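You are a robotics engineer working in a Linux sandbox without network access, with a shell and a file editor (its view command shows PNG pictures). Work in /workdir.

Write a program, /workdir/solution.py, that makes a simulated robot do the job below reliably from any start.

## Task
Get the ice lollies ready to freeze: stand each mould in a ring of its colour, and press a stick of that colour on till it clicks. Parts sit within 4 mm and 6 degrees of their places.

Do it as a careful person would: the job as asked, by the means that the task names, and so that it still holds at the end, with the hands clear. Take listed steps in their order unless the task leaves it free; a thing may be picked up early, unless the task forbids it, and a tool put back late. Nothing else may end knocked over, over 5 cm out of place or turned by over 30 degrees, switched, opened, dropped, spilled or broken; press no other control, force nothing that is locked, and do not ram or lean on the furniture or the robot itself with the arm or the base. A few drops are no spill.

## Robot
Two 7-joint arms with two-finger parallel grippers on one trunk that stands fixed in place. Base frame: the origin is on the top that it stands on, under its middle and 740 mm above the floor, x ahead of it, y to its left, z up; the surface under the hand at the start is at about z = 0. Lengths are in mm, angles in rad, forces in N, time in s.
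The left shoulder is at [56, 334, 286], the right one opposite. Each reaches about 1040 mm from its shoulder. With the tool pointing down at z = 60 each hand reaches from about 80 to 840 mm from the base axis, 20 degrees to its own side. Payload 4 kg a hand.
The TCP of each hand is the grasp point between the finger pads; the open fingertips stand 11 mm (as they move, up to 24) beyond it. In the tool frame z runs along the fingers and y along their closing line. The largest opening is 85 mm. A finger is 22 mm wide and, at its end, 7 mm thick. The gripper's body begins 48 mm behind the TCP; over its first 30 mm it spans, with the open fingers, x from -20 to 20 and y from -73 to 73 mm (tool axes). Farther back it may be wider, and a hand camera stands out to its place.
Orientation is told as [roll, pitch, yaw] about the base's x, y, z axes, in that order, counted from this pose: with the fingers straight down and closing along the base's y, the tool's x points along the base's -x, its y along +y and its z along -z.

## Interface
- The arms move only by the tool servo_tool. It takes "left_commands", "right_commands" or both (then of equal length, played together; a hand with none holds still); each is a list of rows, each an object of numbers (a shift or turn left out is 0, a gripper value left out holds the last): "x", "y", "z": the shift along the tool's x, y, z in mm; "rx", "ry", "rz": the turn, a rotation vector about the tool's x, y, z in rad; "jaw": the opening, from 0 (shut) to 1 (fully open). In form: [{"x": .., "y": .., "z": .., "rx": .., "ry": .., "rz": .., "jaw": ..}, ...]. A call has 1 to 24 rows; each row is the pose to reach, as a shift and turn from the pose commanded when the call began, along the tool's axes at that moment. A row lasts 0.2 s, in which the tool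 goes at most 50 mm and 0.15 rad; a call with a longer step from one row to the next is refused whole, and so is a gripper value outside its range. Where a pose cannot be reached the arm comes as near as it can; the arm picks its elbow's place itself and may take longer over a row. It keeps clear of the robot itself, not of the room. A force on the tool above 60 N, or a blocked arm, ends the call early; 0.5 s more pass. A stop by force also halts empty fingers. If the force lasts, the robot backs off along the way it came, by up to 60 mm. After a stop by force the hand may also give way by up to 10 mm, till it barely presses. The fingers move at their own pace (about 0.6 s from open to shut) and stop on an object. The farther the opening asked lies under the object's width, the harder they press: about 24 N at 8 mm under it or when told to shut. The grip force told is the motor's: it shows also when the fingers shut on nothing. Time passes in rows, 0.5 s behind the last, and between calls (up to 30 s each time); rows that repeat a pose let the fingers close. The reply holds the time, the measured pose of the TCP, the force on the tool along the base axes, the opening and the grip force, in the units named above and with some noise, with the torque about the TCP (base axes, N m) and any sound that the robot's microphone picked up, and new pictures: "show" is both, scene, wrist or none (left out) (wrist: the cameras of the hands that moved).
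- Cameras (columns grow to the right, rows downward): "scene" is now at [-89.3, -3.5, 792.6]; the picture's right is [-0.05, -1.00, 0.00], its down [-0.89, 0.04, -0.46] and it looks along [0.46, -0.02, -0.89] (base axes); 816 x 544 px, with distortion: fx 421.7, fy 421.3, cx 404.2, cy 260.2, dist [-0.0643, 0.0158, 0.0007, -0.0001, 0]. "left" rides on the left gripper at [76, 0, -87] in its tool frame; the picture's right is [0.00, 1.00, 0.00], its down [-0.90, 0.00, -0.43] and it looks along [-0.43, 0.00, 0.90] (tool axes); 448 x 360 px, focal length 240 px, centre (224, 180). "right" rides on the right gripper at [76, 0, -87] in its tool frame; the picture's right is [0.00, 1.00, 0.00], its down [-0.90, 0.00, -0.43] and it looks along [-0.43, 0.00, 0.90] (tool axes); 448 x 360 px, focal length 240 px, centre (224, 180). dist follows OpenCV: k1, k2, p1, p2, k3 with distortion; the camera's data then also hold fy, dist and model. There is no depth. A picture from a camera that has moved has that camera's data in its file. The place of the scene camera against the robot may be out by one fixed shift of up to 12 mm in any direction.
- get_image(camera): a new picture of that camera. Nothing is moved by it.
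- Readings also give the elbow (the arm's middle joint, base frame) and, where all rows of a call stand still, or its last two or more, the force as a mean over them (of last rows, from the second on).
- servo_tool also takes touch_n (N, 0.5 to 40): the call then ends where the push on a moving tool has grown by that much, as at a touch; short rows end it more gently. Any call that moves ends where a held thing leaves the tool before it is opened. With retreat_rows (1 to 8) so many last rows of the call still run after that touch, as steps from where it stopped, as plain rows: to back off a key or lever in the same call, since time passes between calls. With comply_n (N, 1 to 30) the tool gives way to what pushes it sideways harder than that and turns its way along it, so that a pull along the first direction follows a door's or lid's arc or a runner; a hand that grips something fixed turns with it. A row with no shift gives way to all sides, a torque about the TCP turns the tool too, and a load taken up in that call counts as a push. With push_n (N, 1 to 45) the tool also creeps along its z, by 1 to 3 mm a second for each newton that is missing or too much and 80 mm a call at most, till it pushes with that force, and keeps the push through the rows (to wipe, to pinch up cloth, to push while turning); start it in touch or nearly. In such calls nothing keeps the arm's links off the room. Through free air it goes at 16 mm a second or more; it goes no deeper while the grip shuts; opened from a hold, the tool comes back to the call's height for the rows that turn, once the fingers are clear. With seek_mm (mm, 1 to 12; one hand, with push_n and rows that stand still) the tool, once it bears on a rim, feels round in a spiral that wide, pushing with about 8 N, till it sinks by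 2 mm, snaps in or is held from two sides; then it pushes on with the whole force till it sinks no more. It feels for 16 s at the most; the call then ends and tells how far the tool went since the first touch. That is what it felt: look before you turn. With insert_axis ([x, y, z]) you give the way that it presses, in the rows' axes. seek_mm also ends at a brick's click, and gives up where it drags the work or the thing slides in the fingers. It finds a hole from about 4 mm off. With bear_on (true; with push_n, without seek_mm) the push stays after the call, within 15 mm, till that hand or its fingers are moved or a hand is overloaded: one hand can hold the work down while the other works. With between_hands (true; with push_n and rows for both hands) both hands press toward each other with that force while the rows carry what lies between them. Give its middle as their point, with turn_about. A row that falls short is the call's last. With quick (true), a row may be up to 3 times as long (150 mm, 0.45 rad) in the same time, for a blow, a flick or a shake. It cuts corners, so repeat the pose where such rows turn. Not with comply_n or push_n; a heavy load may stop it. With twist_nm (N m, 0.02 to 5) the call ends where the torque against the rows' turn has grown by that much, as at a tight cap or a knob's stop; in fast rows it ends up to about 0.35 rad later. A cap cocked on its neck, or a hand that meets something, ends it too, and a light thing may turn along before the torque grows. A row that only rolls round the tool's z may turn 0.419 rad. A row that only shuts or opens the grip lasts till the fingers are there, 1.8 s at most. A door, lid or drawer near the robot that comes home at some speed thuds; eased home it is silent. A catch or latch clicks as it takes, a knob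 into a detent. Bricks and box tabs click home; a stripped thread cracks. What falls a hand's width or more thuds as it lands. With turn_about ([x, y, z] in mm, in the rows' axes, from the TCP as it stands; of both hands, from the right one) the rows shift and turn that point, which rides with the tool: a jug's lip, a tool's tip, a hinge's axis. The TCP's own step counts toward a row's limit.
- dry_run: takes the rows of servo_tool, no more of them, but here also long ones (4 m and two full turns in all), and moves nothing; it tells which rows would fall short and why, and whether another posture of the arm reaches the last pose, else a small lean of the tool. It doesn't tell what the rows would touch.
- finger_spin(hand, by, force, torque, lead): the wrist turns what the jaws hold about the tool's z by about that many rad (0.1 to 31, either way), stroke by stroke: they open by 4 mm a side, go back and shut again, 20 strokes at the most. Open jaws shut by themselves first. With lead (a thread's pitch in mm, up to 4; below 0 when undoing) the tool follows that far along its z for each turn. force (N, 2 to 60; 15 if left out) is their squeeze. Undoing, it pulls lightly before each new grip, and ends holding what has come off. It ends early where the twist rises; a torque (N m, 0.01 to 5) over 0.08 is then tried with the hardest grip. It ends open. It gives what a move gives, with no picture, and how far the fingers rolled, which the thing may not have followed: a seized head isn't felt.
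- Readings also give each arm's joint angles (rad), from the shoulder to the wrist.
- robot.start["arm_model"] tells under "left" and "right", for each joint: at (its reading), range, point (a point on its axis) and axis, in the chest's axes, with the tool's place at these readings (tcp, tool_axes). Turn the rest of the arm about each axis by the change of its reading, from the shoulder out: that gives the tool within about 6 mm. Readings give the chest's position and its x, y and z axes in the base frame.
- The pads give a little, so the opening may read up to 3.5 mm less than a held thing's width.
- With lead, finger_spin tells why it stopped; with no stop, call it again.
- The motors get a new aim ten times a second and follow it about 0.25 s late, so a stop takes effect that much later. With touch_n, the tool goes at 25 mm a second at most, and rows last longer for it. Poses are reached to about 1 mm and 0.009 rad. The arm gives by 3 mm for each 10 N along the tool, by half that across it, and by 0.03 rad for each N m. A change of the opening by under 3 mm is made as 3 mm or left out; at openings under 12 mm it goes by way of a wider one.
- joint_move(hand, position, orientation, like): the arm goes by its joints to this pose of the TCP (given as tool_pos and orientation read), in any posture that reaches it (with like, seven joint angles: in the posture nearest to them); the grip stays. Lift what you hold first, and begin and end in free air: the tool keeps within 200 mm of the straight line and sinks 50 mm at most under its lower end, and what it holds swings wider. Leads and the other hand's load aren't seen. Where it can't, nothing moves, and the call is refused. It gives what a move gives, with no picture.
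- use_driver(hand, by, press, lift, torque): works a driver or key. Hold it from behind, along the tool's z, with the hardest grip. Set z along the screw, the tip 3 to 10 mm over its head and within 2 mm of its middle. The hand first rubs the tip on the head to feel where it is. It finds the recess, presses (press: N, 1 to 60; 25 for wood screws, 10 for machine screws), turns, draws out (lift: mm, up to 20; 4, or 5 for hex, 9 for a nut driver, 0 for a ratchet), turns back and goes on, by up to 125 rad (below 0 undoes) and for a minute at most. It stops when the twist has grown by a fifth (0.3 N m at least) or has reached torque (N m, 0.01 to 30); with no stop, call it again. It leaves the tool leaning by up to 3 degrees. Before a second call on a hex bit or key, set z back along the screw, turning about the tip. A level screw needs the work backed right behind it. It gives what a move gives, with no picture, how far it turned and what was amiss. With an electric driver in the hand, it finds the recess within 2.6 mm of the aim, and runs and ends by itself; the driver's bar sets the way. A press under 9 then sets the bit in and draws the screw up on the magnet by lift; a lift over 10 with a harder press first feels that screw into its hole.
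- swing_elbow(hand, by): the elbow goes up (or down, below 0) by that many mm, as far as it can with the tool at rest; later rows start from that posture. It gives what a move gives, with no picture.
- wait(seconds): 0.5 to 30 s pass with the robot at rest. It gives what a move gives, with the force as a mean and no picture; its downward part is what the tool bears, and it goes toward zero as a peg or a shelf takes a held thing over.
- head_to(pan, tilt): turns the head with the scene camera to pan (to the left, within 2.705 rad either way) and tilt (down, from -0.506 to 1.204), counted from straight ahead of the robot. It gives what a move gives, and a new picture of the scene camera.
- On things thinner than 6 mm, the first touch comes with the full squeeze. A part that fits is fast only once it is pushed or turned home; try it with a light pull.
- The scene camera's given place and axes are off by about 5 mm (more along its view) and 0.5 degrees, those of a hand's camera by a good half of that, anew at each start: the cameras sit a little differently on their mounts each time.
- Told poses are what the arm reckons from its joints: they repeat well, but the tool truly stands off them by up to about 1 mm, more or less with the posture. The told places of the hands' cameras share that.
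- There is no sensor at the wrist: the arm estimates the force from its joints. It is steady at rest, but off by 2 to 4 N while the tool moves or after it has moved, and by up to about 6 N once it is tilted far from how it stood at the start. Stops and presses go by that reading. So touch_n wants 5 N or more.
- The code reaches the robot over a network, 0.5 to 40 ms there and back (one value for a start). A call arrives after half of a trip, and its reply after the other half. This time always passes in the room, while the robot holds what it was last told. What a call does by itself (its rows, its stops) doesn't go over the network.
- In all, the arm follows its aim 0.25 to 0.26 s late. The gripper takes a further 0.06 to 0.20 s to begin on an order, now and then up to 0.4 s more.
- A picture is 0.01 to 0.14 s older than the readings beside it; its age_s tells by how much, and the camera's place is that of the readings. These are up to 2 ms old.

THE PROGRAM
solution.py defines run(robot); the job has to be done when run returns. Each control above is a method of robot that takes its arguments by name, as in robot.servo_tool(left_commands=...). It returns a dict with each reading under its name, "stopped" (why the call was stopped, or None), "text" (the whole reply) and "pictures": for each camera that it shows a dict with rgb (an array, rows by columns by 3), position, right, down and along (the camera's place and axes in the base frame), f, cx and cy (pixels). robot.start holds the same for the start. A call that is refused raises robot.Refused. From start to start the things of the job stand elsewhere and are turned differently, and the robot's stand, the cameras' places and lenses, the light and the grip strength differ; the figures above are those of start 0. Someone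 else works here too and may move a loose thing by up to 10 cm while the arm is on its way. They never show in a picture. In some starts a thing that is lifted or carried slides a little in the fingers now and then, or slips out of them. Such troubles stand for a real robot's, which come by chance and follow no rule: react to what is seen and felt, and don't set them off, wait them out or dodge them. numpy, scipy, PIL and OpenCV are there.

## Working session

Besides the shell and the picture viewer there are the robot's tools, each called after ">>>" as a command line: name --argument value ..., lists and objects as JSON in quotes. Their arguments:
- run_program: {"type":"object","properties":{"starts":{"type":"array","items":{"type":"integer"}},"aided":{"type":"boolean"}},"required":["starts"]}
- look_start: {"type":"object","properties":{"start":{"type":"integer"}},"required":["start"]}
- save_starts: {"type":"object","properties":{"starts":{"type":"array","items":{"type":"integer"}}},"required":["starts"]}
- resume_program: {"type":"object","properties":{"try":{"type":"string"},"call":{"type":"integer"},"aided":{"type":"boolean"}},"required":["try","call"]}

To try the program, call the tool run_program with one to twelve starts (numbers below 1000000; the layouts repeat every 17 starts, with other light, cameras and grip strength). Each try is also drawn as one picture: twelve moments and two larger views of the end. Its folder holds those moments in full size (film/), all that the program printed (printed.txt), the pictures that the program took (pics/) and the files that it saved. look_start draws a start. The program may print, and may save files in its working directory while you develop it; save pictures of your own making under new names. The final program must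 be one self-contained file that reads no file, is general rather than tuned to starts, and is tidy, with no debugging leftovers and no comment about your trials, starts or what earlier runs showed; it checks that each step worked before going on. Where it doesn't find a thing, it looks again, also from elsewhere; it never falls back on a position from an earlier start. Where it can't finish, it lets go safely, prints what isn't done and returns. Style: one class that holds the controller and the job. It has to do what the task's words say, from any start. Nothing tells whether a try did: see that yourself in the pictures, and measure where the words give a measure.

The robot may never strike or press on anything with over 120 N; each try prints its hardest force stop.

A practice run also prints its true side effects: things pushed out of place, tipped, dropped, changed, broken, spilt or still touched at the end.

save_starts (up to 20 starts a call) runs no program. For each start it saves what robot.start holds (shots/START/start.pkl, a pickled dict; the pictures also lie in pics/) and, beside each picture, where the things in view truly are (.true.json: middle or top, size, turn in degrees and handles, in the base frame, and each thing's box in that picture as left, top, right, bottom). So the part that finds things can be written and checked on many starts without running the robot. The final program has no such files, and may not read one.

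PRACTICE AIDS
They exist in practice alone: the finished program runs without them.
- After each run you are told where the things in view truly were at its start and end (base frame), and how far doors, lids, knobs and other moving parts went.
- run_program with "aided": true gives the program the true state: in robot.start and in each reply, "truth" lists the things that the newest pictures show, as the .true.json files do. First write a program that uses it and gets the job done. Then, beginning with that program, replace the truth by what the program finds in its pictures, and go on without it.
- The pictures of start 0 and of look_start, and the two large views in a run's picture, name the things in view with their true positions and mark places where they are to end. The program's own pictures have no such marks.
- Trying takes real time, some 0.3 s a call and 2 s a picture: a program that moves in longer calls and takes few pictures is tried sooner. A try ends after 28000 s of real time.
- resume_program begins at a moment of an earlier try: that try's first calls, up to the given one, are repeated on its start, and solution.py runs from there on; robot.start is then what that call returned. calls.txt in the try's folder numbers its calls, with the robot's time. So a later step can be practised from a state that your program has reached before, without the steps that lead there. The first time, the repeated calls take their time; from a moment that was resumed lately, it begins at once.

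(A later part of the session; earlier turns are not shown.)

```bash
cd /workdir && cat src/70_job.py dev/harness.py dev/build.sh dev/brief.sh dev/full.sh
```

```text
    # ------------------------------------------------------------------ getting one's bearings

    def find_furniture(self):
        """Find the leaflet, the wall and the stand, moving the arms and the head if they are not in view."""
        view = self.make_view("scene", self.robot.start["pictures"]["scene"])
        pan, tilt = self.state["head pan, tilt"]
        for swing in (0.0, 0.45, -0.45, None):
            if self.leaflet is None:
                self.find_leaflet(view)
            if self.stand is None:
                self.stand = self.find_stand(view)
            if self.stand is not None:
                self.read_ring_colours(view)
                if all(np.count_nonzero(self.ring_colours == colour) == 2 for colour in COLOURS):
                    return
                self.stand = None
            if swing is not None:
                for hand in HANDS:
                    self.park(hand)
                self.command("head_to", pan=pan + swing, tilt=tilt)
                view = self.take_view("scene")
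        raise RuntimeError("the stand was not found")

    def fit_mount(self, views, spread, stand_spread):
        """Fit a camera's place on its mount, together with the stand, to views of the rings."""
        def outlines(x):
            for view in views:
                self.mount(view, x[3:])
            return [self.stand_outline(view, x[:3]) for view in views]

        for view in views:
            self.mark_known(view)
        values, _, support = self.fit(outlines, np.append(self.stand, np.zeros(6)),
                                      self.variances(stand_spread, np.repeat(spread, 3)), 12.0)
        if support > 0.5:
            self.stand, self.correction[views[0].camera] = values[:3], values[3:]
        return support > 0.5

    def calibrate(self, hand):
        """Find how a hand's camera truly sits, by looking at the stand from three sides."""
        self.hover([hand], self.stand, 290.0)
        views = [self.take_view(hand)]
        stand = self.find_stand(views[0])
        if stand is not None:
            self.stand = stand
        spin = 1.4 * np.sign(self.joints(hand)[6] * self.arms[hand].axes[6, 2])
        for height in (190.0, 230.0):
            self.hover([hand], self.stand, height, self.facing(hand) + spin * np.array([1.0, 1.15]))
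            views.append(self.take_view(hand))
        if not self.fit_mount(views, (3.0, 0.007), (10.0, 10.0, 0.1)):
            raise RuntimeError(f"the {hand} camera's views of the stand do not agree")

    def get_bearings(self):
        self.find_furniture()
        for hand in HANDS:
            for _ in range(3):
                if self.attempt(self.calibrate, hand):
                    break
        for hand in HANDS:
            self.attempt(self.park, hand)
        view = self.take_view("scene")
        self.fit_mount([view], (8.0, 0.008), (0.1, 0.1, 0.001))
        self.mount(view, self.correction["scene"])
        self.find_leaflet(view)
        self.covariances["stand"] = self.variances(1.0, 1.0, 0.005)
        self.look("scene")

    def search(self):
        """Look with a hand at the place on the table that is most in doubt."""
        extra = [thing for thing in self.loose() if self.surplus(thing.kind, thing.colour) > 0 and not thing.failures]
        if extra:
            suspect = max(extra, key=lambda thing: thing.grain / thing.quality ** 2)
            suspect.failures += 1
            spot = suspect.p
        else:
            points = np.pad(self.cells, ((0, 0), (0, 1)))
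            on_table = self.on_table(points, 30) & (self.to_cylinders(points, self.fixed_cylinders()) > 20)
            doubt = cv2.GaussianBlur((self.doubt * on_table).reshape(PLAN_CELLS), (0, 0), 8).ravel()
            spot = self.cells[(doubt * on_table).argmax()]
        try:
            hand = self.hover(HANDS, spot, 250.0)
            self.look(hand)
            self.look("scene")
        finally:
            self.doubt[self.near(spot, 130)] *= 0.02

    # ------------------------------------------------------------------ the job

    def above(self, visit, height):
        return visit.p + height * self.away(visit.R, visit.side)

    def aim(self, visit, p, u, grip, ignore):
        """Correct a visit for a thing that is, or belongs, at (p, u), and line the hand up over it."""
        hand = visit.hand
        p, R = (part[0] for part in self.tool_poses(grip, p, u, visit.R[:, 1]))
        if np.linalg.norm(p - visit.p) > 30 or Rotation.from_matrix(R @ visit.R.T).magnitude() > 0.4:
            raise RuntimeError("the hand's goal has moved")
        height = self.pose(hand)[0][2] - p[2]
        _, clearance = self.sweep(hand, self.joints(hand)[None], p[None], R[None], np.linspace(height, 0, 12),
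                                  self.hand_balls(visit.gap), ignore, visit.side)
        if clearance[0] < TIGHT / 2:
            raise RuntimeError("the way down is not free")
        visit.p, visit.R = p, R
        self.go(hand, self.above(visit, height), R)

    def confirm(self, hand, thing, kind):
        """Look at a thing with a hand; raise unless it is there."""
        if self.look(hand) is not thing.view or thing.kind != kind:
            if thing.failures > 3:
                self.forget(thing)
            raise RuntimeError(f"the {thing.colour} {kind} is not where it was")

    def shove(self, visit):
        """Move a thing that the fingers cannot get round."""
        hand, thing = visit.hand, visit.thing
        thing.failures += 1
        place = thing.p
        self.set_jaws(hand, 0.0)
        self.travel(visit)
        self.confirm(hand, thing, thing.kind)
        if np.linalg.norm(thing.p - place) > 4:
            raise RuntimeError("the hand's goal has moved")
        self.go(hand, self.above(visit, 60.0), visit.R)
        if self.feel(hand, visit.p, visit.R) < 8:
            self.move(hand, visit.goal, visit.R, step=5.0, touch_n=8.0)
        self.rise(hand)
        self.doubt[self.near(thing.p, 120)] += 5
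        self.forget(thing)
        self.look(hand)

    def take(self, pick):
        """Take a thing, looking at it from above and again from close by."""
        hand, thing, kind = pick.hand, pick.thing, pick.thing.kind
        thing.failures += 1
        self.set_jaws(hand, pick.gap)
        self.travel(pick)
        for height in (50.0, None):
            self.confirm(hand, thing, kind)
            self.aim(pick, thing.p, thing.u, pick.grip, thing)
            if height:
                self.go(hand, self.above(pick, height), pick.R)
        if self.feel(hand, pick.p, pick.R) > 3:
            raise RuntimeError(f"the hand met something on its way to the {thing.colour} {kind}")
        self.set_jaws(hand, GRIP_WIDTH[pick.grip.part] - 11 if kind == "mould" else 0.0)
        self.load = SimpleNamespace(hand=hand, thing=thing, grip=pick.grip, pick=pick, tries=0, lifted=False,
                                    covariance=self.variances(1.2, 1.2, 0.03))
        self.check_load()
        self.move(hand, self.above(pick, LIFT), pick.R)
        self.check_load()
        self.load.lifted = True
        thing.failures -= 1

    def deliver(self):
        """Bring the load to its ring; if this grip does not serve, put it down to take it anew."""
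        load = self.load
        hand, thing, grip = load.hand, load.thing, load.grip
        load.tries += 1
        placing = None
        if load.tries < 3:
            placing = self.first_reachable(self.placings(hand, thing, grip, self.joints(hand)), grip)
        if placing and placing.cost <= self.regrip_cost(thing, grip):
            self.place(placing)
        elif load.tries < 6 and (laying := self.first_reachable(self.layings(hand, thing, grip), grip)):
            self.set_down(laying)
        elif placing:
            self.place(placing)
        elif load.tries < 8:
            self.set_down(load.pick)
        else:
            self.let_go()

    def place(self, placing):
        """Carry the load to a ring of its colour and put it in."""
        hand, thing, ring = placing.hand, self.load.thing, placing.ring
        thing.failures += 1
        self.travel(placing)
        for height in (72.0, None):
            view = self.look(hand)
            self.refit_grip(view)
            count, mouth = self.read_ring(view, ring)
            if count not in (None, KINDS.index(thing.kind)):
                self.rings_in_doubt = True
                raise RuntimeError(f"the {thing.colour} ring is not as it should be")
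            self.aim(placing, mouth, UP, self.load.grip, thing)
            if height:
                self.go(hand, self.above(placing, height), placing.R)
            self.check_load()
        if thing.kind == "mould":
            self.insert_mould(placing)
        else:
            thing.clicked = self.insert_stick(placing)
        self.set_jaws(hand, placing.gap)
        self.load = None
        thing.ring, thing.p, thing.u, thing.failures = ring, self.seat(ring), UP, 0
        self.go(hand, self.above(placing, 25.0), placing.R)
        if self.read_ring(self.look(hand), ring)[0] not in (None, KINDS.index(thing.kind) + 1):
            self.rings_in_doubt = True
        self.rise(hand)
        self.look("scene")

    def insert_mould(self, placing):
        """Lower a mould until it stands; one that has slid in the fingers stands sooner."""
        short = self.feel(placing.hand, placing.p - 8 * UP, placing.R) - 8
        self.check_load()
        if short > 28:
            raise RuntimeError("the mould does not go into its ring")

    def insert_stick(self, placing):
        """Lower a stick into its mould, feeling for the mouth if it bears on the rim; True if it clicks."""
        hand, clicks = placing.hand, self.clicks

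        def short():
            self.check_load()
            return 0.0 if self.clicks > clicks else self.pose(hand)[0][2] - placing.p[2]

        self.move(hand, placing.p - 8 * UP, placing.R, step=5.0, touch_n=7.0)
        if 4.5 < short() < 30:
            self.command("servo_tool", **{hand + "_commands": [{}, {}]}, push_n=20.0, seek_mm=8.0,
                         insert_axis=(-placing.R[2]).tolist())
        if short() > 4.5:
            raise RuntimeError("the stick does not go into its mould")
        return self.clicks > clicks or self.push(hand, placing.p, placing.R, (15.0, 28.0))

    def push(self, hand, p, R, forces):
        """Press down past a pose, harder each time; True as soon as something clicks."""
        clicks = self.clicks
        for force in forces:
            self.move(hand, p - (4 + 0.4 * force) * UP, R, step=1.5, touch_n=force)
            if self.clicks > clicks:
                return True
        return False

    def press(self, stick):
        """Press a seated stick home from above with the shut fingertips."""
        stick.failures += 1
        R = self.turn(np.arange(12)[:, None] * np.pi / 6 * UP) @ TOOL_DOWN
        p = np.tile(stick.p + (HANDLE_END[1] + self.fingertip(0.0)) * UP, (len(R), 1))
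        visit = self.first_reachable(self.cheapest(
            self.visits(hand, p, R, np.zeros(len(R)), self.joints(hand), 0.0, stick, 50.0) for hand in HANDS))
        if visit is None:
            raise RuntimeError(f"no hand can press the {stick.colour} stick")
        self.set_jaws(visit.hand, 0.0)
        self.travel(visit)
        self.go(visit.hand, self.above(visit, 12.0), visit.R)
        stick.clicked = self.push(visit.hand, visit.p, visit.R, (20.0, 30.0, 40.0))
        self.go(visit.hand, self.above(visit, 50.0), visit.R)
        self.rings_in_doubt = not stick.clicked

    def set_down(self, visit):
        """Let go of the load where a visit rests it on the table or the holder."""
        self.travel(visit)
        self.go(visit.hand, self.above(visit, 70.0), visit.R)
        self.feel(visit.hand, visit.p - UP, visit.R)
        self.release(visit.gap)

    def let_go(self):
        """Lower the load where it is until it rests on something, and release it."""
        p, R = self.pose(self.load.hand)
        self.feel(self.load.hand, p * [1, 1, 0], R)
        self.release(RELEASE_OPENING)

    def release(self, gap):
        self.check_load()
        hand, thing = self.load.hand, self.load.thing
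        self.follow_load()
        self.set_jaws(hand, gap)
        self.load = None
        thing.failures += 1
        thing.leaning, thing.grain, thing.covariance = False, 10.0, self.freedom(thing.u, True)
        self.rise(hand)
        self.look(hand)

    def inspect(self):
        """Look into the rings from several sides; what is seen there counts, not what was put there."""
        self.rings_in_doubt = False
        unread, yaws = list(range(len(RING_PLACES))), np.arange(12) * np.pi / 6
        for _ in range(3):
            hand = self.hover(HANDS, self.stand, 250.0, yaws, (-0.6, -0.45))
            view = self.look(hand)
            for ring, (count, _) in [(ring, self.read_ring(view, ring)) for ring in unread]:
                if count is not None:
                    self.settle_ring(ring, count)
                    unread.remove(ring)
            if not unread:
                return
            yaws = yaws[np.cos(yaws - self.facing(hand)) < 0.7]

    def undone(self):
        jobs = []
        for ring, colour in enumerate(self.ring_colours):
            stick = self.seated("stick", ring)
            if not self.seated("mould", ring):
                jobs.append(f"one {colour} ring has no mould")
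            elif not stick or not stick.clicked:
                jobs.append(f"one {colour} mould has no stick clicked on")
        return jobs

    def attempt(self, step, *arguments):
        """Run a step; if it fails, say why, bring the hands up and return False."""
        try:
            step(*arguments)
            return True
        except RuntimeError as trouble:
            print(f"{step.__name__}: {trouble}")
        for hand in HANDS:
            with contextlib.suppress(RuntimeError):
                if not self.grip_of(hand) and self.state[hand + "_grasp_force"] > 5:
                    self.set_jaws(hand, min(self.gap(hand) + 22, FULL_OPENING))
                self.rise(hand)
        return False

    def wanted(self, kind):
        return [thing for thing in self.loose() if thing.kind == kind and thing.failures < 8 and self.open_rings(thing)]

    def next_pick(self):
        return next(filter(None, (self.choose(self.wanted(kind)) for kind in KINDS)), None)

    def next_shove(self):
        return self.first_reachable(self.cheapest(self.shoves(hand, thing) for hand in HANDS for kind in KINDS
                                                  for thing in self.wanted(kind)))

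    def work(self):
        """Do whatever is next until nothing is left to do or to try."""
        searches = 0
        for _ in range(150):
            unpressed = [thing for thing in self.things if thing.kind == "stick" and thing.ring is not None
                         and not thing.clicked and thing.failures < 3]
            missing = any(self.surplus(kind, colour) < 0 for kind in KINDS for colour in COLOURS)
            if self.load:
                self.attempt(self.deliver)
            elif self.rings_in_doubt:
                self.attempt(self.inspect)
            elif unpressed:
                self.attempt(self.press, unpressed[0])
            elif not self.undone():
                self.attempt(self.inspect)
                if not self.undone():
                    return
            elif not (missing and searches < 4) and (pick := self.next_pick()):
                searches = searches if missing else 0
                self.attempt(self.take, pick)
            elif not (missing and searches < 4) and (shove := self.next_shove()):
                self.attempt(self.shove, shove)
            elif searches < 25:
                searches += 1
                self.attempt(self.search)
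            else:
                return

    def run(self):
        if self.attempt(self.get_bearings):
            self.work()
        if self.load:
            self.attempt(self.let_go)
        for hand in HANDS:
            self.attempt(self.park, hand)
        for job in self.undone() if self.stand is not None else ["nothing was put into the stand"]:
            print("Not done:", job)


def run(robot):
    LollyJob(robot).run()


# ======================================================================= debug harness (never in the final file)
import pickle, time, traceback, functools


def _true_pose(t):
    c = np.array(t['centre']); tilt = np.radians(t['tilt']); yaw = np.radians(t['yaw'])
    u = np.array([-np.cos(yaw) * np.sin(tilt), -np.sin(yaw) * np.sin(tilt), np.cos(tilt)])
    return (c + u * (40 if 'mould' in t['name'] else 11.5)), u


def _f(v, n=1):
    return '[' + ' '.join(('%.' + str(n) + 'f') % x for x in np.ravel(v)) + ']'


INJECT = {}
DROPS = 2


def plan_drops(robot):
    rng = np.random.default_rng(int(robot.start['pictures']['scene']['rgb'].sum()) + 1)
    for n in rng.choice(np.arange(1, 15), DROPS, replace=False):
        INJECT[int(n), 'over'] = [*rng.uniform(-80, 80, 2).round(), 10, round(rng.uniform(-.25, .25), 2)]


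class Spy:
    def __init__(s, robot):
        s.robot = robot; s.start = robot.start; s.Refused = robot.Refused; s.n = 0; s.log = []; s.truth = robot.start.get('truth'); s.pics = 0; s.t = 0

    def __getattr__(s, name):
        def call(**k):
            s.n += 1
            try:
                r = getattr(s.robot, name)(**k)
            except s.Refused as e:
                print('    #%d %s REFUSED %s' % (s.n, name, e), k.get('hand'), _f(k.get('position', [])), _f(k.get('like', []), 2)); s.log.append((s.n, name, k, {'refused': str(e), 'pictures': {}})); raise
            if r.get('truth'): s.truth = r['truth']
            s.t = r.get('t', s.t)
            s.log.append((s.n, name, k, {**r, 'pictures': {c: {a: b for a, b in p.items() if a != 'rgb'} for c, p in r.get('pictures', {}).items()}}))
            extra = [l for l in r['text'].splitlines() if l.startswith(('heard', 'seek', 'note', 'went'))]
            if name == 'get_image':
                s.pics += 1
            elif r.get('stopped') or extra or k.get('touch_n') or k.get('push_n') or any('jaw' in row for h in HANDS for row in k.get(h + '_commands', [])):
                h = k.get('hand') or ('left' if 'left_commands' in k else 'right')
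                print('    #%d t%.0f %s %s %s p%s F%s gap %.1f/%.0f %s %s' % (s.n, s.t, name, h[0], {a: b for a, b in k.items() if 'commands' not in a and a not in ('like', 'position', 'orientation', 'hand')},
                      _f(r[h + '_tool_pos']), _f(r[h + '_ft_force']), r[h + '_finger_gap'], r[h + '_grasp_force'], (r.get('stopped') or '')[:110], extra or ''))
            return r
        return call


class Debug(LollyJob):
    def vs(s, thing, p=None):
        T = [t for t in s.robot.truth or [] if t['name'] == thing.colour + ' lolly ' + thing.kind]
        p = thing.p if p is None else p
        if not T: return ''
        c = p - thing.u * (40 if thing.kind == 'mould' else 11.5)
        t = min(T, key=lambda t: np.linalg.norm(c - t['centre']))
        return 'ERR %s %.0fdeg' % (_f(c - t['centre']), np.degrees(np.arccos(np.clip(thing.u[2], -1, 1))) - t['tilt'])

    def desc(s, t):
        return '%s %s p%s u%s q%.2f g%.1f f%d%s %s' % (t.colour, t.kind, _f(t.p, 0), _f(t.u, 2), getattr(t, 'quality', 0), getattr(t, 'grain', 0), t.failures, ' LEAN' * getattr(t, 'leaning', 0), s.vs(t))

    def piece_vs(s, name, place):
        T = [t for t in s.robot.truth or [] if t['name'].endswith(name)]
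        if not T or place is None: return ''
        return '%sERR %s %.1f' % (name, _f(place[:2] - T[0]['centre'][:2]), (np.degrees(place[2]) - T[0]['yaw'] + 90) % 180 - 90)

    def take_view(s, camera):
        v = super().take_view(camera); L = s.load
        s.robot.log[-1][3].update(state={a: b for a, b in s.state.items() if a not in ('pictures', 'truth')}, correction=s.correction[camera].copy(), stand=None if s.stand is None else s.stand.copy(), holder=s.holder, leaflet=s.leaflet, wall=s.wall, ring_colours=s.ring_colours,
                                  things=[{a: b for a, b in vars(t).items() if a != 'view'} for t in s.things], balance=s.balance, covariances=dict(s.covariances))
        if L: s.robot.log[-1][3]['load'] = dict(kind=L.thing.kind, colour=L.thing.colour, p=L.grip.p.copy(), u=L.grip.u.copy(), part=L.grip.part, hand=L.hand, station=L.grip.station, covariance=L.covariance)
        return v

    def attempt(s, step, *a):
        print('== #%d t%.0f %s' % (s.robot.n, s.robot.t, step.__name__), [x for x in a if isinstance(x, str)] or '')
        return super().attempt(step, *a)

    def fit_mount(s, views, *a):
        ok = super().fit_mount(views, *a); c = s.correction[views[0].camera]
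        print('  mount', views[0].camera, ok, _f(c[:3]), _f(c[3:] * 1000), 'stand', _f(s.stand, 2), s.piece_vs('stand', s.stand))
        return ok

    def get_bearings(s):
        super().get_bearings()
        print('  holder', s.holder, s.piece_vs('holder', s.holder), 'leaflet', s.leaflet, 'wall', s.wall, s.ring_colours)
        for t in s.things: print('  ', s.desc(t))

    def look(s, camera):
        before = list(s.things); old = {'stand': s.stand, 'holder': s.holder}
        v = super().look(camera)
        for t in s.things:
            if not any(t is o for o in before) and before: print('  #%d %s NEW' % (s.robot.n, camera), s.desc(t))
        for t in before:
            if not any(t is o for o in s.things): print('  #%d %s GONE' % (s.robot.n, camera), s.desc(t))
        for name, was in old.items():
            now = getattr(s, name)
            if was is not None and np.linalg.norm(now[:2] - was[:2]) > 2: print('  #%d %s %s MOVED %s' % (s.robot.n, camera, name, _f(now - was, 2)), s.piece_vs(name, now))
        return v

    takes = 0

    def take(s, pick):
        g = pick.grip
        print('  pick', pick.hand, g.part, 'b%.0f gap %.0f roll %.2f cl %.1f cost %.1f' % (np.degrees(np.arctan2(g.u[0], -g.u[2])), pick.gap, pick.R[2, 1], pick.clearance, pick.cost), s.desc(pick.thing))
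        super().take(pick)
        s.takes += 1
        s.inject('lifted')

    def shove(s, v):
        print('  shove', v.hand, 'from', _f(v.p), 'to', _f(v.goal), 'cl %.1f' % v.clearance, s.desc(v.thing))
        super().shove(v)

    def inject(s, when):
        how = INJECT.get((s.takes, when))
        if how is not None and s.load:
            del INJECT[s.takes, when]
            hand = s.load.hand; p, R = s.pose(hand); print('  INJECT', when, how)
            s.move(hand, p + how[:3], s.turn(np.array([how[3], 0, 0])) @ R)
            s.set_jaws(hand, 70.0); s.set_jaws(hand, 28.0 if s.load.thing.kind == 'mould' else 0.0)
            s.check_load()

    def aim(s, visit, p, u, grip, ignore, *a, **k):
        if s.load:
            m = s.seated('mould', visit.ring)
            print('  #%d aim ring %s cost %.1f goal%s seat%s' % (s.robot.n, visit.ring, visit.cost, _f(p), _f(p - s.seat(visit.ring))), s.vs(m, p) if m else '', s.piece_vs('stand', s.stand), 'held', s.vs(s.load.thing))
            s.inject('over')
        else:
            print('  #%d aim' % s.robot.n, s.desc(ignore), s.piece_vs('holder', s.holder))
        return super().aim(visit, p, u, grip, ignore, *a, **k)

    def refit_grip(s, view):
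        g = s.load.grip; p0, u0 = g.p.copy(), g.u.copy(); before = s.vs(s.load.thing)
        super().refit_grip(view)
        if np.abs(g.p - p0).max() > 1e-6:
            print('  #%d grip dp%s du %.1fdeg  before %s' % (s.robot.n, _f(g.p - p0), np.degrees(np.arctan2(g.u[0], -g.u[2]) - np.arctan2(u0[0], -u0[2])), before))

    def read_ring(s, view, ring):
        r = super().read_ring(view, ring)
        print('  #%d ring %d reads %s' % (s.robot.n, ring, r[0]))
        return r


def run(robot):
    spy = Spy(robot); t0 = time.time(); plan_drops(robot)
    with open('debug.txt', 'w') as f, contextlib.redirect_stdout(f):
        try:
            Debug(spy).run()
        except Exception:
            print(traceback.format_exc())
        print('END t %.0f calls %d pics %d real %.0f cpu %.0f' % (spy.t, spy.n, spy.pics, time.time() - t0, time.process_time()))
    print(''.join(l for l in open('debug.txt') if l.startswith(('Not', 'END', 'Trace'))))
    pickle.dump([(0, 'start', {}, {**robot.start, 'pictures': {c: {a: b for a, b in p.items() if a != 'rgb'} for c, p in robot.start['pictures'].items()}})] + spy.log, open('log.pkl', 'wb'))
#!/bin/bash
cd /workdir; cat src/*.py > dev/core.py
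if [ "$1" = final ]; then cp dev/core.py solution.py; elif [ "$1" = debug ]; then cat dev/core.py dev/harness.py > solution.py; fi
#!/bin/bash
# brief.sh rundir... : troubles only
for d in "$@"; do echo "##### $d"; grep -E "^[a-z_]+: |^Not done|^END|Traceback|Error|left the tool|thud|NEW|GONE|MOVED|INJECT|seek|== .*(search|inspect|press|shove)" $d/debug.txt | cut -c1-170; done
#!/bin/bash
# full.sh rundir from to
sed 's/stopped in row \([0-9]*\) (.* hand): the force on the tool changed by as much as was asked.*commanded pose n[a-z ]* /STOP\1 /' $1/debug.txt | awk -v a=$2 -v b=$3 '{if (match($0,/#[0-9]+/)) n=substr($0,RSTART+1,RLENGTH-1)+0; if (n>=a && n<=b) print}' | cut -c1-200
```

```bash
cd /workdir && ls runs | tr '\n' ' '; echo; dev/full.sh runs/013_start22 295 330; cat dev/replay.py dev/fake.py dev/mc.py
```

```text
002_start0 003_start0 004_start0 008_start0 009_start1 009_start2 009_start3 009_start4 010_start0 010_start2 011_start3 011_start4 011_start5 011_start6 011_start7 011_start8 012_start1 012_start10 012_start11 012_start12 012_start13 012_start14 012_start15 012_start16 012_start9 013_start10 013_start17 013_start19 013_start20 013_start22 013_start24 013_start25 013_start28 
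    #295 t464 servo_tool r {} p[512.1 -94.6 173.1] F[1.4 0.5 2.1] gap 36.5/0  
  #297 aim orange stick p[505 -340 23] u[1.00 0.05 0.01] q0.92 g1.1 f1 ERR [-1.2 -0.4 -0.4] -0deg holderERR [-1.6 -0.3] -0.4
  #300 aim orange stick p[506 -340 23] u[1.00 0.05 0.01] q0.93 g0.7 f1 ERR [-0.8 -0.5 -0.4] -0deg holderERR [-1.6 -0.3] -0.4
    #302 t474 servo_tool r {'touch_n': 6.0} p[532.4 -338.8 34.9] F[0.1 1.8 1.2] gap 36.5/0  
    #303 t476 servo_tool r {} p[532.3 -338.8 34.8] F[0.2 1.7 1.2] gap 13.9/30  
== #304 t478 deliver 
    #306 joint_move REFUSED it found no way there; nothing moved right [541.7 45.7 866.0] [-0.59 0.21 -1.44 1.27 1.56 0.00 1.93]
    #308 joint_move REFUSED it found no way there; nothing moved right [541.7 45.7 866.0] [-0.59 0.21 -1.44 1.27 1.56 0.00 1.93]
    #311 t487 joint_move r {} p[574.8 44.9 842.0] F[7.7 14.0 -27.7] gap 13.7/30 stopped (right hand): the force on the tool passed its limit at 73 N (the readings are from after the stop); t 
deliver: the right arm did not get to its posture
== #311 t487 deliver 
    #312 t487 joint_move r {} p[529.6 26.9 901.1] F[-14.8 32.1 -24.3] gap 13.7/30 stopped (right hand): the force on the tool passed its limit at 74 N (the readings are from after the stop); t 
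deliver: the right arm did not get to its posture
== #312 t487 deliver 
    #314 joint_move REFUSED it found no way there; nothing moved right [724.9 -175.6 542.9] [-0.70 0.50 -1.34 1.47 1.10 0.44 1.38]
    #319 t503 servo_tool r {'touch_n': 6.0} p[500.5 -225.8 34.8] F[0.7 4.3 1.1] gap 13.7/30  
    #320 t504 servo_tool r {} p[500.4 -226.1 35.0] F[0.8 4.5 0.9] gap 57.6/0  
== #322 t506 take 
  pick left handle b-30 gap 24 roll 0.25 cl 1.2 cost 25.8 green stick p[150 -346 23] u[0.02 1.00 -0.01] q0.84 g0.8 f0 ERR [-0.7 0.3 -0.1] 0deg
    #323 t509 servo_tool l {} p[369.6 474.6 433.7] F[-0.4 0.0 -0.1] gap 24.5/0  
  #328 aim green stick p[150 -346 23] u[0.01 1.00 -0.00] q0.93 g0.8 f1 ERR [-0.3 0.3 -0.2] 0deg holderERR [-1.6 -0.2] -0.4
"""Rebuild the job's state at a picture of a logged run."""
import sys; sys.path.insert(0,'dev')
from core import *; import pickle, glob, os, copy
from test_shots import true_pose
class Run:
    def __init__(s,d):
        s.d=d=d if d.startswith('runs') else 'runs/'+d
        s.L=pickle.load(open(d+'/log.pkl','rb')); s.start=s.L[0][3]
        for c in s.start['pictures']: s.start['pictures'][c]['rgb']=cv2.imread(f'{d}/pics/000_{c}.png')[:,:,::-1]
        files=sorted(f for f in glob.glob(d+'/pics/*.png') if not os.path.basename(f).startswith('000'))
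        files.sort(key=lambda f:int(os.path.basename(f).split('_')[0]))
        shots=[(n,c) for n,name,k,r in s.L[1:] for c in r['pictures']]
        assert len(files)==len(shots),(len(files),len(shots))
        s.file={n:f for (n,c),f in zip(shots,files)}; s.R={n:r for n,_,_,r in s.L}; s.K={n:(name,k) for n,name,k,r in s.L}
        s.j=LollyJob(SimpleNamespace(start=s.start))
        s.views=[n for n in s.file if 'state' in s.R[n]]
    def camera(s,n): return next(iter(s.R[n]['pictures']))
    def at(s,n):
        r=s.R[n]; j=s.j; c=s.camera(n); j.state=r['state']
        for k in('stand','holder','leaflet','wall','ring_colours'): setattr(j,k,copy.deepcopy(r[k]))
        j.covariances=copy.deepcopy(r.get('covariances',{'stand':np.diag([1,1,1e-4]),'holder':np.diag([100,100,.01])}))
        j.correction[c]=r['correction']; j.things=[SimpleNamespace(**{'view':None,'leaning':False,'covariance':np.diag([4,4,.1,.001,.001,.001]),**copy.deepcopy(t)}) for t in r['things']]; j.load=None
        if 'load' in r:
            l=r['load']; p,R=j.pose(l['hand'])
            t=min(j.things,key=lambda t:np.linalg.norm(t.p-p-R@l['p']))
            j.load=SimpleNamespace(hand=l['hand'],thing=t,grip=SimpleNamespace(p=l['p'].copy(),u=l['u'].copy(),part=l['part'],station=l.get('station',0)),covariance=l.get('covariance'))
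        pic=dict(r['pictures'][c],rgb=np.ascontiguousarray(cv2.imread(s.file[n])[:,:,::-1]))
        return j,j.make_view(c,pic),r.get('truth')
def show(j,v,things=(),sc=2,crop=None,base=None,label='',mask=True):
    im=(v.rgb[:,:,::-1] if base is None else np.dstack([base*255]*3) if base.ndim==2 else base).clip(0,255).astype(np.uint8).copy()
    if mask: im[v.robot]=im[v.robot]*0.6+np.array([100,0,0])
    im=cv2.resize(im,None,fx=sc,fy=sc,interpolation=cv2.INTER_CUBIC)
    for k,t in enumerate(things):
        P=t if isinstance(t,np.ndarray) else (lambda o:o[0][o[2]])(j.outline(v,j.coloured_parts(t.kind,t.u),t.p,t.u,2.))
        for x,y in j.project(v,P):
            if 0<=x<v.shape[1] and 0<=y<v.shape[0]: cv2.circle(im,(int(sc*(x+.5)),int(sc*(y+.5))),1,[(0,0,255),(255,255,0),(255,0,255)][k%3],-1)
    if crop is not None:
        c,w=crop; x,y=(j.project(v,c)*sc).astype(int); w=int(w*sc)
        im=cv2.copyMakeBorder(im,2*w,2*w,2*w,2*w,0); x=int(np.clip(x,-w,v.shape[1]*sc+w)); y=int(np.clip(y,-w,v.shape[0]*sc+w)); im=im[y+w:y+3*w,x+w:x+3*w].copy()
    cv2.putText(im,label,(3,13),0,.45,(0,0,0),3); cv2.putText(im,label,(3,13),0,.45,(255,255,255),1)
    return im
def sheet(ims,cols,out='/tmp/m.png'):
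    H=max(i.shape[0] for i in ims); W=max(i.shape[1] for i in ims)
    ims=[cv2.copyMakeBorder(i,0,H-i.shape[0]+2,0,W-i.shape[1]+2,0) for i in ims]
    while len(ims)%cols: ims.append(ims[0]*0)
    cv2.imwrite(out,np.vstack([np.hstack(ims[i:i+cols]) for i in range(0,len(ims),cols)]))
"""Kinematic stand-in for the robot, with the true things, to test planning alone."""
import sys; sys.path.insert(0,'dev')
from core import *; import pickle, time, copy
from colstat import truth
from test_shots import true_pose
class Refused(Exception): pass
class Fake:
    Refused=Refused
    def __init__(s,start): s.start=start; s.j=None; s.q={h:np.array(start[h+'_joint angles']) for h in HANDS}; s.gap={h:85. for h in HANDS}; s.t=0; s.hops=0
    def reply(s,**k):
        r={'stopped':None,'text':'heard: snap','t':s.t}
        for h in HANDS:
            p,R=s.j.forward(s.j.arms[h],s.q[h][None])[:2]
            r[h+'_tool_pos']=p[0]; r[h+'_orientation']=Rotation.from_matrix(R[0]@TOOL_DOWN).as_euler('xyz'); r[h+'_joint angles']=s.q[h]; r[h+'_finger_gap']=s.gap[h]; r[h+'_grasp_force']=0
        r.update(k); return r
    def joint_move(s,hand,position,orientation,like):
        s.t+=.5+3*np.abs(s.q[hand]-like).max(); s.q[hand]=np.array(like); s.hops+=1; return s.reply()
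    def servo_tool(s,touch_n=None,**k):
        (key,rows),=k.items(); h=key.split('_')[0]; arm=s.j.arms[h]
        p,R=(a[0] for a in s.j.forward(arm,s.q[h][None])[:2]); s.t+=.5+.2*len(rows)
        for r in rows:
            if 'jaw' in r: s.gap[h]={28:38.,19:29.,0:GRIP_WIDTH[s.j.part]}.get(round(r['jaw']*85),r['jaw']*85); continue
            q,ok=s.j.follow(arm,s.q[h][None],(p+R@[r['x'],r['y'],r['z']])[None],(R@s.j.turn([r['rx'],r['ry'],r['rz']]))[None],4)
            if ok[0]: s.q[h]=q[0]
        return s.reply()
class Job(LollyJob):
    verbose=False
    def look(s,c):
        v=object()
        for t in s.things: t.view=v
        return v
    def take_view(s,c): return None
    def release(s,gap):
        t=s.load.thing; super().release(gap); t.p=np.append(t.p[:2],s.depth_below(t.kind,t.u))
    def refit_grip(s,v): pass
    def read_ring(s,v,ring): return None,s.seat(ring)
    def inspect(s): s.hover(HANDS,s.stand,250.,tilts=(-.6,-.45)); s.rings_in_doubt=False
    def plan_view(s,*a):
        if not s.things: return super().plan_view(*a)
        ok=(s.cells[:,0]>-60)&(np.abs(s.cells[:,1])<600)&(s.before_wall(s.cells)>0)
        return np.where(ok,-1,1).reshape(PLAN_CELLS).astype(np.float32)
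    def set_down(s,v):
        s.relaid+=1
        if s.verbose: print('  ',s.note,'-> laid at',v.p.round(),'cost %.1f'%v.cost)
        super().set_down(v)
    relaid=0; part='handle'; least=9
    def search(s): s.nsearch+=1
    def take(s,pick):
        s.part=pick.grip.part
        s.note='%s %s %s %s b%d gap %.0f roll %.2f cl %.1f cost %.1f'%(pick.hand[0],pick.thing.colour,s.part,pick.thing.p.round(),round(np.degrees(np.arctan2(pick.grip.u[0],-pick.grip.u[2]))),pick.gap,pick.R[2,1],pick.clearance,pick.cost); s.least=min(s.least,pick.clearance); s.worst=max(s.worst,pick.cost)
        super().take(pick)
    def insert_mould(s,pl):
        s.worst=max(s.worst,pl.cost)
        if s.verbose: print('  ',s.note,'-> ring',pl.ring,'cost %.1f'%pl.cost,'t %.0f'%s.robot.t,'cpu %.0f'%(time.time()-s.t0))
        super().insert_mould(pl)
    def insert_stick(s,pl): s.insert_mould(pl); return True
def setup(i):
    s=pickle.load(open(f'shots/{i}/start.pkl','rb')); f=Fake(s); j=Job(f); f.j=j; j.nsearch=0; j.worst=0; j.t0=time.time()
    v=j.make_view('scene',s['pictures']['scene']); j.find_leaflet(v); j.stand=j.find_stand(v); j.read_ring_colours(v)
    T={}
    for k in range(i%17,77,17):
        for t in truth(k): T[(t['name'],tuple(t['centre']))]=t
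    for t in T.values():
        n=t['name']; c=t['centre']
        if n=='lolly stand': y=np.radians(t['yaw']); j.stand=np.array([c[0],c[1],y+np.pi*round((j.stand[2]-y)/np.pi)])
        elif n=='stick holder': j.holder=np.array([c[0],c[1],np.radians(t['yaw'])])
        elif n[-5:] in KINDS:
            p,u=true_pose(t)
            if not any(np.linalg.norm(p-o.p)<15 for o in j.things): j.things.append(SimpleNamespace(kind=n[-5:],colour=n.split()[0],p=p,u=u,ring=None,clicked=False,failures=0,grain=1,quality=1,view=None))
    return j
def play(j,tag):
    for h in HANDS: j.attempt(j.park,h)
    j.work()
    for h in HANDS: j.attempt(j.park,h)
    print(tag,'n',len(j.things),'undone',j.undone(),[(t.kind,t.p.round(),t.u.round(2)) for t in j.loose()],'relaid',j.relaid,'least %.2f'%j.least,'sim %.0f hops %d worst %.0f cpu %.0f'%(j.robot.t,j.robot.hops,j.worst,time.time()-j.t0),flush=True)
if __name__=='__main__':
    Job.verbose='-v' in sys.argv
    for i in [int(a) for a in sys.argv[1:] if a!='-v']: play(setup(i),i)
"""How often can a fallen thing not be picked (or shoved)?"""
import sys; sys.path.insert(0,'dev')
from fake import *
rng=np.random.default_rng(int(sys.argv[2])); N=int(sys.argv[1]); out=[]
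for i in range(17):
    j=setup(i)
    for h in HANDS: j.attempt(j.park,h)
    base=j.things
    for k in range(N):
        kind=rng.choice(KINDS); j.things=[]
        for ring in range(6):
            j.settle_ring(ring,(0 if ring==0 else rng.integers(2)) if kind=='mould' else (1 if ring==0 else 1+rng.integers(2)))
        if kind=='mould': j.things+=[t for t in base if t.kind=='stick']
        slope=.104 if kind=='mould' else rng.choice([0,.32,-.48])
        # slide it along a random way until it touches something
        while True:
            u=j.heading(rng.uniform(0,6.283),slope); p=np.array([rng.uniform(100,600),rng.uniform(-500,500),j.depth_below(kind,u)]); way=j.heading(rng.uniform(0,6.283))
            S=np.array([(s,r0+(r1-r0)*(s-a)/(b-a)) for a,b,r0,r1 in SOLID[kind] for s in np.linspace(a,b,5)])
            side=j.unit(np.cross(u,UP)); up=np.cross(side,u); ang=np.arange(12)*np.pi/6
            loc=(S[:,0,None,None]*u+S[:,1,None,None]*(np.cos(ang)[:,None]*side+np.sin(ang)[:,None]*up)).reshape(-1,3)
            P=p+np.arange(0,120,1.)[:,None]*way
            c=j.clearance(P[:,None]+loc,np.zeros(len(loc)),-1000.)*4+2
            if c[0]>0 and (c<0).any() and j.on_table(P[np.argmax(c<0)],40): p=P[np.argmax(c<0)]; break
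        t=SimpleNamespace(kind=kind,colour=j.ring_colours[0],p=p,u=u,ring=None,clicked=False,failures=0,grain=1,quality=1,view=None); j.things.append(t)
        t0=time.time(); pk=j.choose([t]); sh=None if pk else j.first_reachable(j.cheapest(j.shoves(h,t) for h in HANDS))
        pts=p+loc; what=min([(j.to_boxes(pts,[j.box(j.stand,STAND_SIZE)]).min(),'stand'),(j.to_boxes(pts,[j.box(j.holder,HOLDER_SIZE)]).min(),'holder'),(j.to_cylinders(pts,j.fixed_cylinders()).min(),'robot'),(j.to_boxes(pts,[j.leaflet_box(10)]).min(),'leaflet'),(5,'other')])[1]
        res=pk.grip.part if pk else 'shove' if sh else 'NONE'
        out.append((kind,what,res))
        if res=='NONE': print(i,kind,what,p.round(),u.round(2),'%.1fs'%(time.time()-t0),flush=True)
import collections
for k,v in sorted(collections.Counter(out).items()): print(*k,v)
```

```bash
cd /workdir && dev/brief.sh runs/013_start20 runs/013_start28 runs/013_start24 | cut -c1-150 | head -150
```

```text
##### runs/013_start20
  INJECT over [np.float64(68.0), np.float64(22.0), 10, 0.06]
    #219 t319 servo_tool l {} p[326.7 133.9 278.0] F[-0.7 0.2 0.3] gap 70.0/0  ['heard: thud']
deliver: the green stick is not in the fingers
== #221 t322 inspect 
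  #223 left NEW green stick p[375 121 22] u[-0.83 -0.46 0.32] q0.87 g1.7 f0 ERR [80.4 31.5 -58.6] -46deg
  #247 scene NEW green stick p[306 86 72] u[0.26 -0.84 -0.48] q0.91 g2.1 f0 ERR [-0.8 0.9 1.0] 1deg
== #320 t482 shove 
  #323 left GONE green stick p[375 121 22] u[-0.83 -0.46 0.32] q0.87 g1.7 f0 ERR [80.4 31.5 -58.6] -46deg
== #328 t496 search 
  #330 left NEW green stick p[308 88 64] u[-0.00 0.00 1.00] q0.78 g1.2 f0 ERR [2.7 -6.2 -24.5] -118deg
take: the green stick is not where it was
take: the green stick is not where it was
take: the green stick is not where it was
take: the green stick is not where it was
== #350 t535 search 
  #353 scene NEW green stick p[307 85 72] u[0.22 -0.84 -0.49] q0.89 g2.1 f0 ERR [-0.8 0.6 1.1] 1deg
== #353 t537 search 
== #356 t541 search 
== #359 t543 search 
== #362 t546 search 
== #365 t550 search 
== #369 t557 search 
== #372 t560 search 
== #375 t564 search 
== #378 t566 search 
== #382 t573 search 
== #385 t576 search 
== #388 t580 search 
== #391 t582 search 
== #394 t585 search 
== #397 t589 search 
== #400 t592 search 
== #404 t598 search 
== #407 t603 search 
== #410 t607 search 
== #413 t615 search 
== #416 t618 search 
== #419 t621 search 
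== #422 t626 search 
== #426 t633 search 
park: the left arm did not get to its posture
Not done: one green mould has no stick clicked on
END t 646 calls 432 pics 140 real 581 cpu 72
##### runs/013_start28
    #123 t190 joint_move r {} p[257.7 207.6 230.6] F[4.4 -2.7 1.1] gap 27.5/0 stopped (right hand): the held thing left the tool; the commanded pose i
deliver: the orange mould is not in the fingers
== #123 t190 inspect 
== #125 t194 search 
  #127 right NEW orange mould p[106 184 20] u[-0.96 -0.25 0.11] q0.73 g1.5 f0 ERR [-0.1 0.3 -1.1] -1deg
    #138 t210 servo_tool l {} p[314.5 419.8 221.5] F[-0.1 -0.4 0.2] gap 28.1/0 stopped in row 5 (left hand): the held thing left the tool; the command
take: the green mould is not in the fingers
== #138 t210 search 
  #140 left NEW green mould p[297 535 20] u[-0.15 0.98 0.13] q0.72 g1.4 f0 ERR [0.7 0.1 -1.9] -2deg
take: the orange mould is not where it was
== #148 t224 search 
  #155 left GONE green stick p[266 -414 23] u[0.91 -0.41 -0.02] q0.92 g1.9 f0 ERR [-0.6 1.8 0.1] 1deg
  #155 left GONE orange mould p[105 185 20] u[-0.96 -0.26 0.10] q0.82 g1.8 f1 ERR [-2.0 0.8 -0.8] -1deg
  #165 left NEW green stick p[266 -416 23] u[0.91 -0.42 -0.02] q0.84 g2.1 f0 ERR [-0.1 -0.0 0.2] 1deg
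deliver: the mould does not go into its ring
deliver: the mould does not go into its ring
  #182 scene NEW orange mould p[104 185 20] u[-0.96 -0.26 0.10] q0.81 g1.8 f0 ERR [-2.1 0.8 -0.8] -1deg
take: the orange mould is not where it was
  INJECT over [np.float64(-35.0), np.float64(-7.0), 10, 0.1]
    #284 t444 servo_tool r {} p[428.7 -11.5 277.9] F[0.4 -1.0 1.1] gap 69.6/0  ['heard: thud']
deliver: the green stick is not in the fingers
== #286 t447 inspect 
== #290 t453 search 
  #292 right NEW green stick p[452 -58 70] u[0.37 -0.90 -0.23] q0.89 g1.2 f0 LEAN ERR [0.1 0.3 -3.4] 1deg
  INJECT over [np.float64(34.0), np.float64(27.0), 10, -0.13]
    #308 t482 servo_tool r {} p[371.8 -11.5 274.6] F[1.7 -0.1 1.0] gap 70.8/0  ['heard: thud']
deliver: the orange stick is not in the fingers
== #310 t485 inspect 
  #312 right NEW orange stick p[317 22 22] u[0.26 -0.91 0.32] q0.88 g1.1 f0 ERR [0.8 0.3 0.3] 0deg
take: the orange stick is not where it was
== #437 t696 search 
== #440 t700 search 
== #443 t703 search 
== #446 t706 search 
== #449 t708 search 
== #452 t711 search 
== #455 t715 search 
== #458 t718 search 
== #461 t720 search 
== #464 t725 search 
== #468 t732 search 
== #471 t736 search 
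== #475 t742 search 
== #479 t748 search 
== #482 t752 search 
== #485 t756 search 
== #488 t760 search 
== #492 t766 search 
== #495 t770 search 
== #498 t771 search 
== #501 t777 search 
== #504 t780 search 
== #508 t786 search 
== #511 t790 search 
== #514 t794 search 
park: the right arm did not get to its posture
Not done: one green mould has no stick clicked on
Not done: one orange mould has no stick clicked on
END t 807 calls 519 pics 163 real 697 cpu 98
##### runs/013_start24
== #17 t33 search 
== #20 t47 search 
  #22 right NEW green stick p[126 -451 23] u[-0.96 -0.26 0.01] q0.89 g1.8 f0 ERR [1.3 3.1 -0.2] -1deg
  #22 right holder MOVED [2.14 -0.33 0.00] holderERR [-0.9 1.4] -0.4
  INJECT over [np.float64(-66.0), np.float64(-12.0), 10, -0.1]
    #179 t268 servo_tool r {} p[426.8 -216.0 277.7] F[-1.6 0.8 3.4] gap 69.9/0  ['heard: thud']
deliver: the orange stick is not in the fingers
== #181 t272 inspect 
== #183 t273 search 
  #186 scene NEW orange stick p[450 -228 73] u[0.88 -0.00 -0.48] q0.93 g2.2 f0 ERR [5.0 -1.1 -6.9] 93deg
  #207 right GONE orange stick p[450 -228 73] u[0.88 -0.00 -0.48] q0.93 g2.2 f0 ERR [5.0 -1.1 -6.9] 93deg
  #209 scene NEW orange stick p[450 -228 73] u[0.88 -0.00 -0.48] q0.93 g2.2 f0 ERR [4.8 -1.3 -6.9] 93deg
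  #297 right NEW orange stick p[509 -339 23] u[-0.11 -0.99 0.01] q0.90 g1.4 f0 ERR [-11.5 1.4 -0.1] -0deg
deliver: the stick does not go into its mould
  #302 right NEW orange stick p[553 -342 23] u[-0.08 -1.00 -0.00] q0.91 g1.7 f0 ERR [-1.4 1.3 0.0] 0deg
  #302 right GONE orange stick p[483 -217 73] u[0.85 0.32 -0.43] q0.61 g1.1 f0 ERR [-82.2 111.8 54.5] 25deg
  #302 right GONE orange stick p[509 -339 23] u[-0.11 -0.99 0.01] q0.90 g1.4 f0 ERR [-44.5 4.4 -0.1] -0deg
    #308 t492 servo_tool r {'push_n': 20.0, 'seek_mm': 8.0, 'insert_axis': [0.5127291207217914, 3.060395523266656e-17, 0.8585504346069937]} p[435.7 -1
deliver: the stick does not go into its mould
== #409 t655 inspect 
END t 689 calls 423 pics 109 real 618 cpu 80
```

```bash
cd /workdir && ls runs/013_start22 runs/013_start22/film; sed -n 305,315p runs/013_start22/calls.txt | cut -c1-400
```

```text
runs/013_start22:
calls.txt
debug.txt
film
film.png
log.pkl
pics
printed.txt
solution.py

runs/013_start22/film:
00_0s.png
01_53s.png
02_88s.png
03_133s.png
04_177s.png
05_238s.png
06_316s.png
07_416s.png
08_461s.png
09_545s.png
10_595s.png
11_672s.png
305 482.7 s joint_move
306 484.0 s joint_move
307 485.3 s joint_move
308 486.6 s joint_move
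309 487.1 s joint_move
310 487.2 s get_image
311 492.9 s joint_move
312 494.6 s joint_move
313 497.7 s joint_move
314 499.0 s servo_tool
315 502.7 s servo_tool
```

View /workdir/runs/013_start22/film.png

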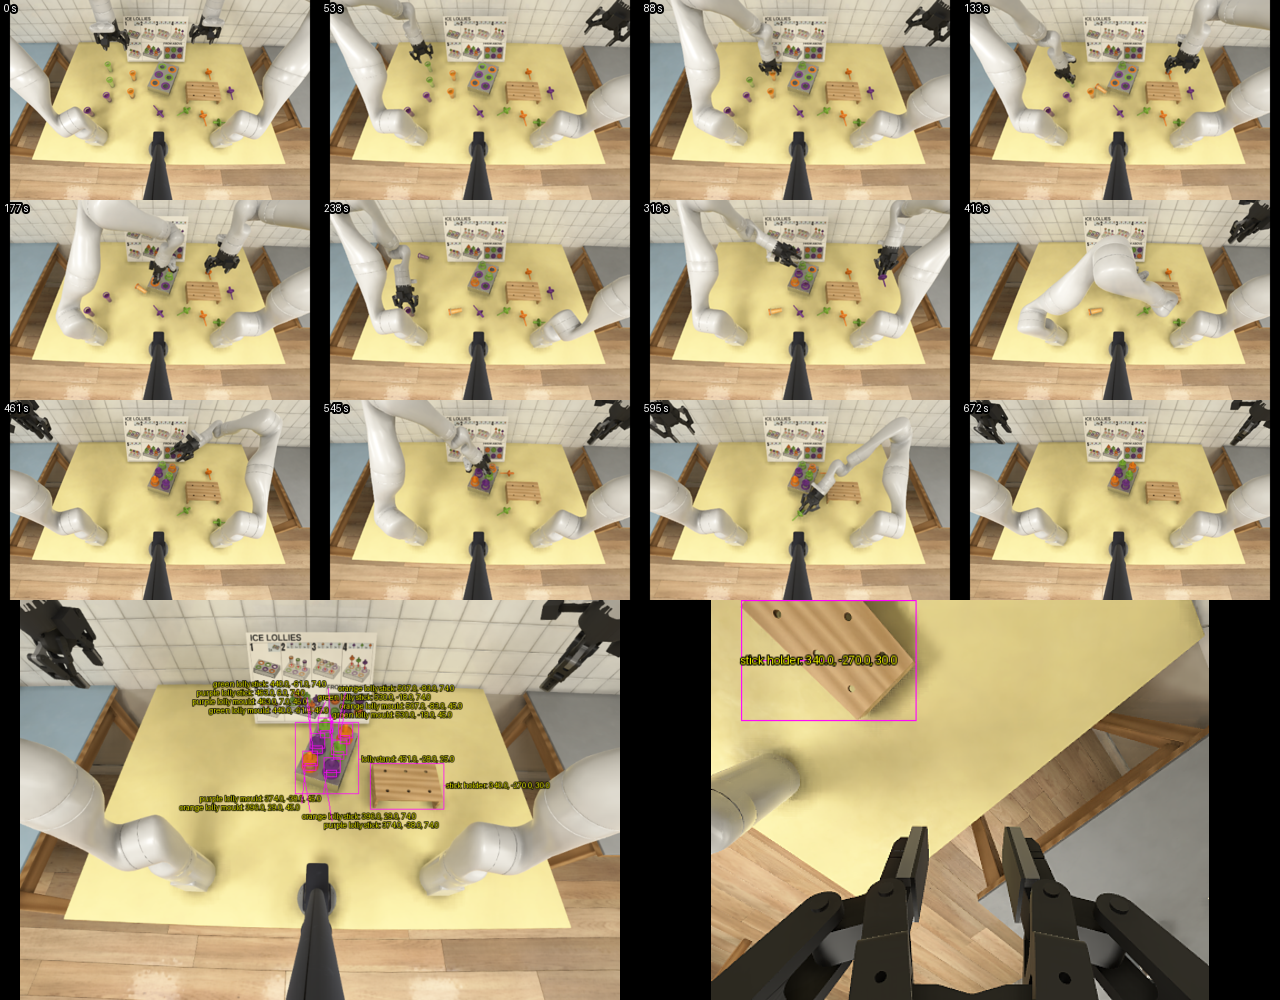

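```bash
cd /workdir && cat > solution.py <<'EOF'
def run(robot):
    robot.head_to(pan=0.0, tilt=0.1)
    robot.head_to(pan=1.2, tilt=0.2)
    robot.head_to(pan=-1.2, tilt=0.2)
EOF
```

```text
(no output)
```

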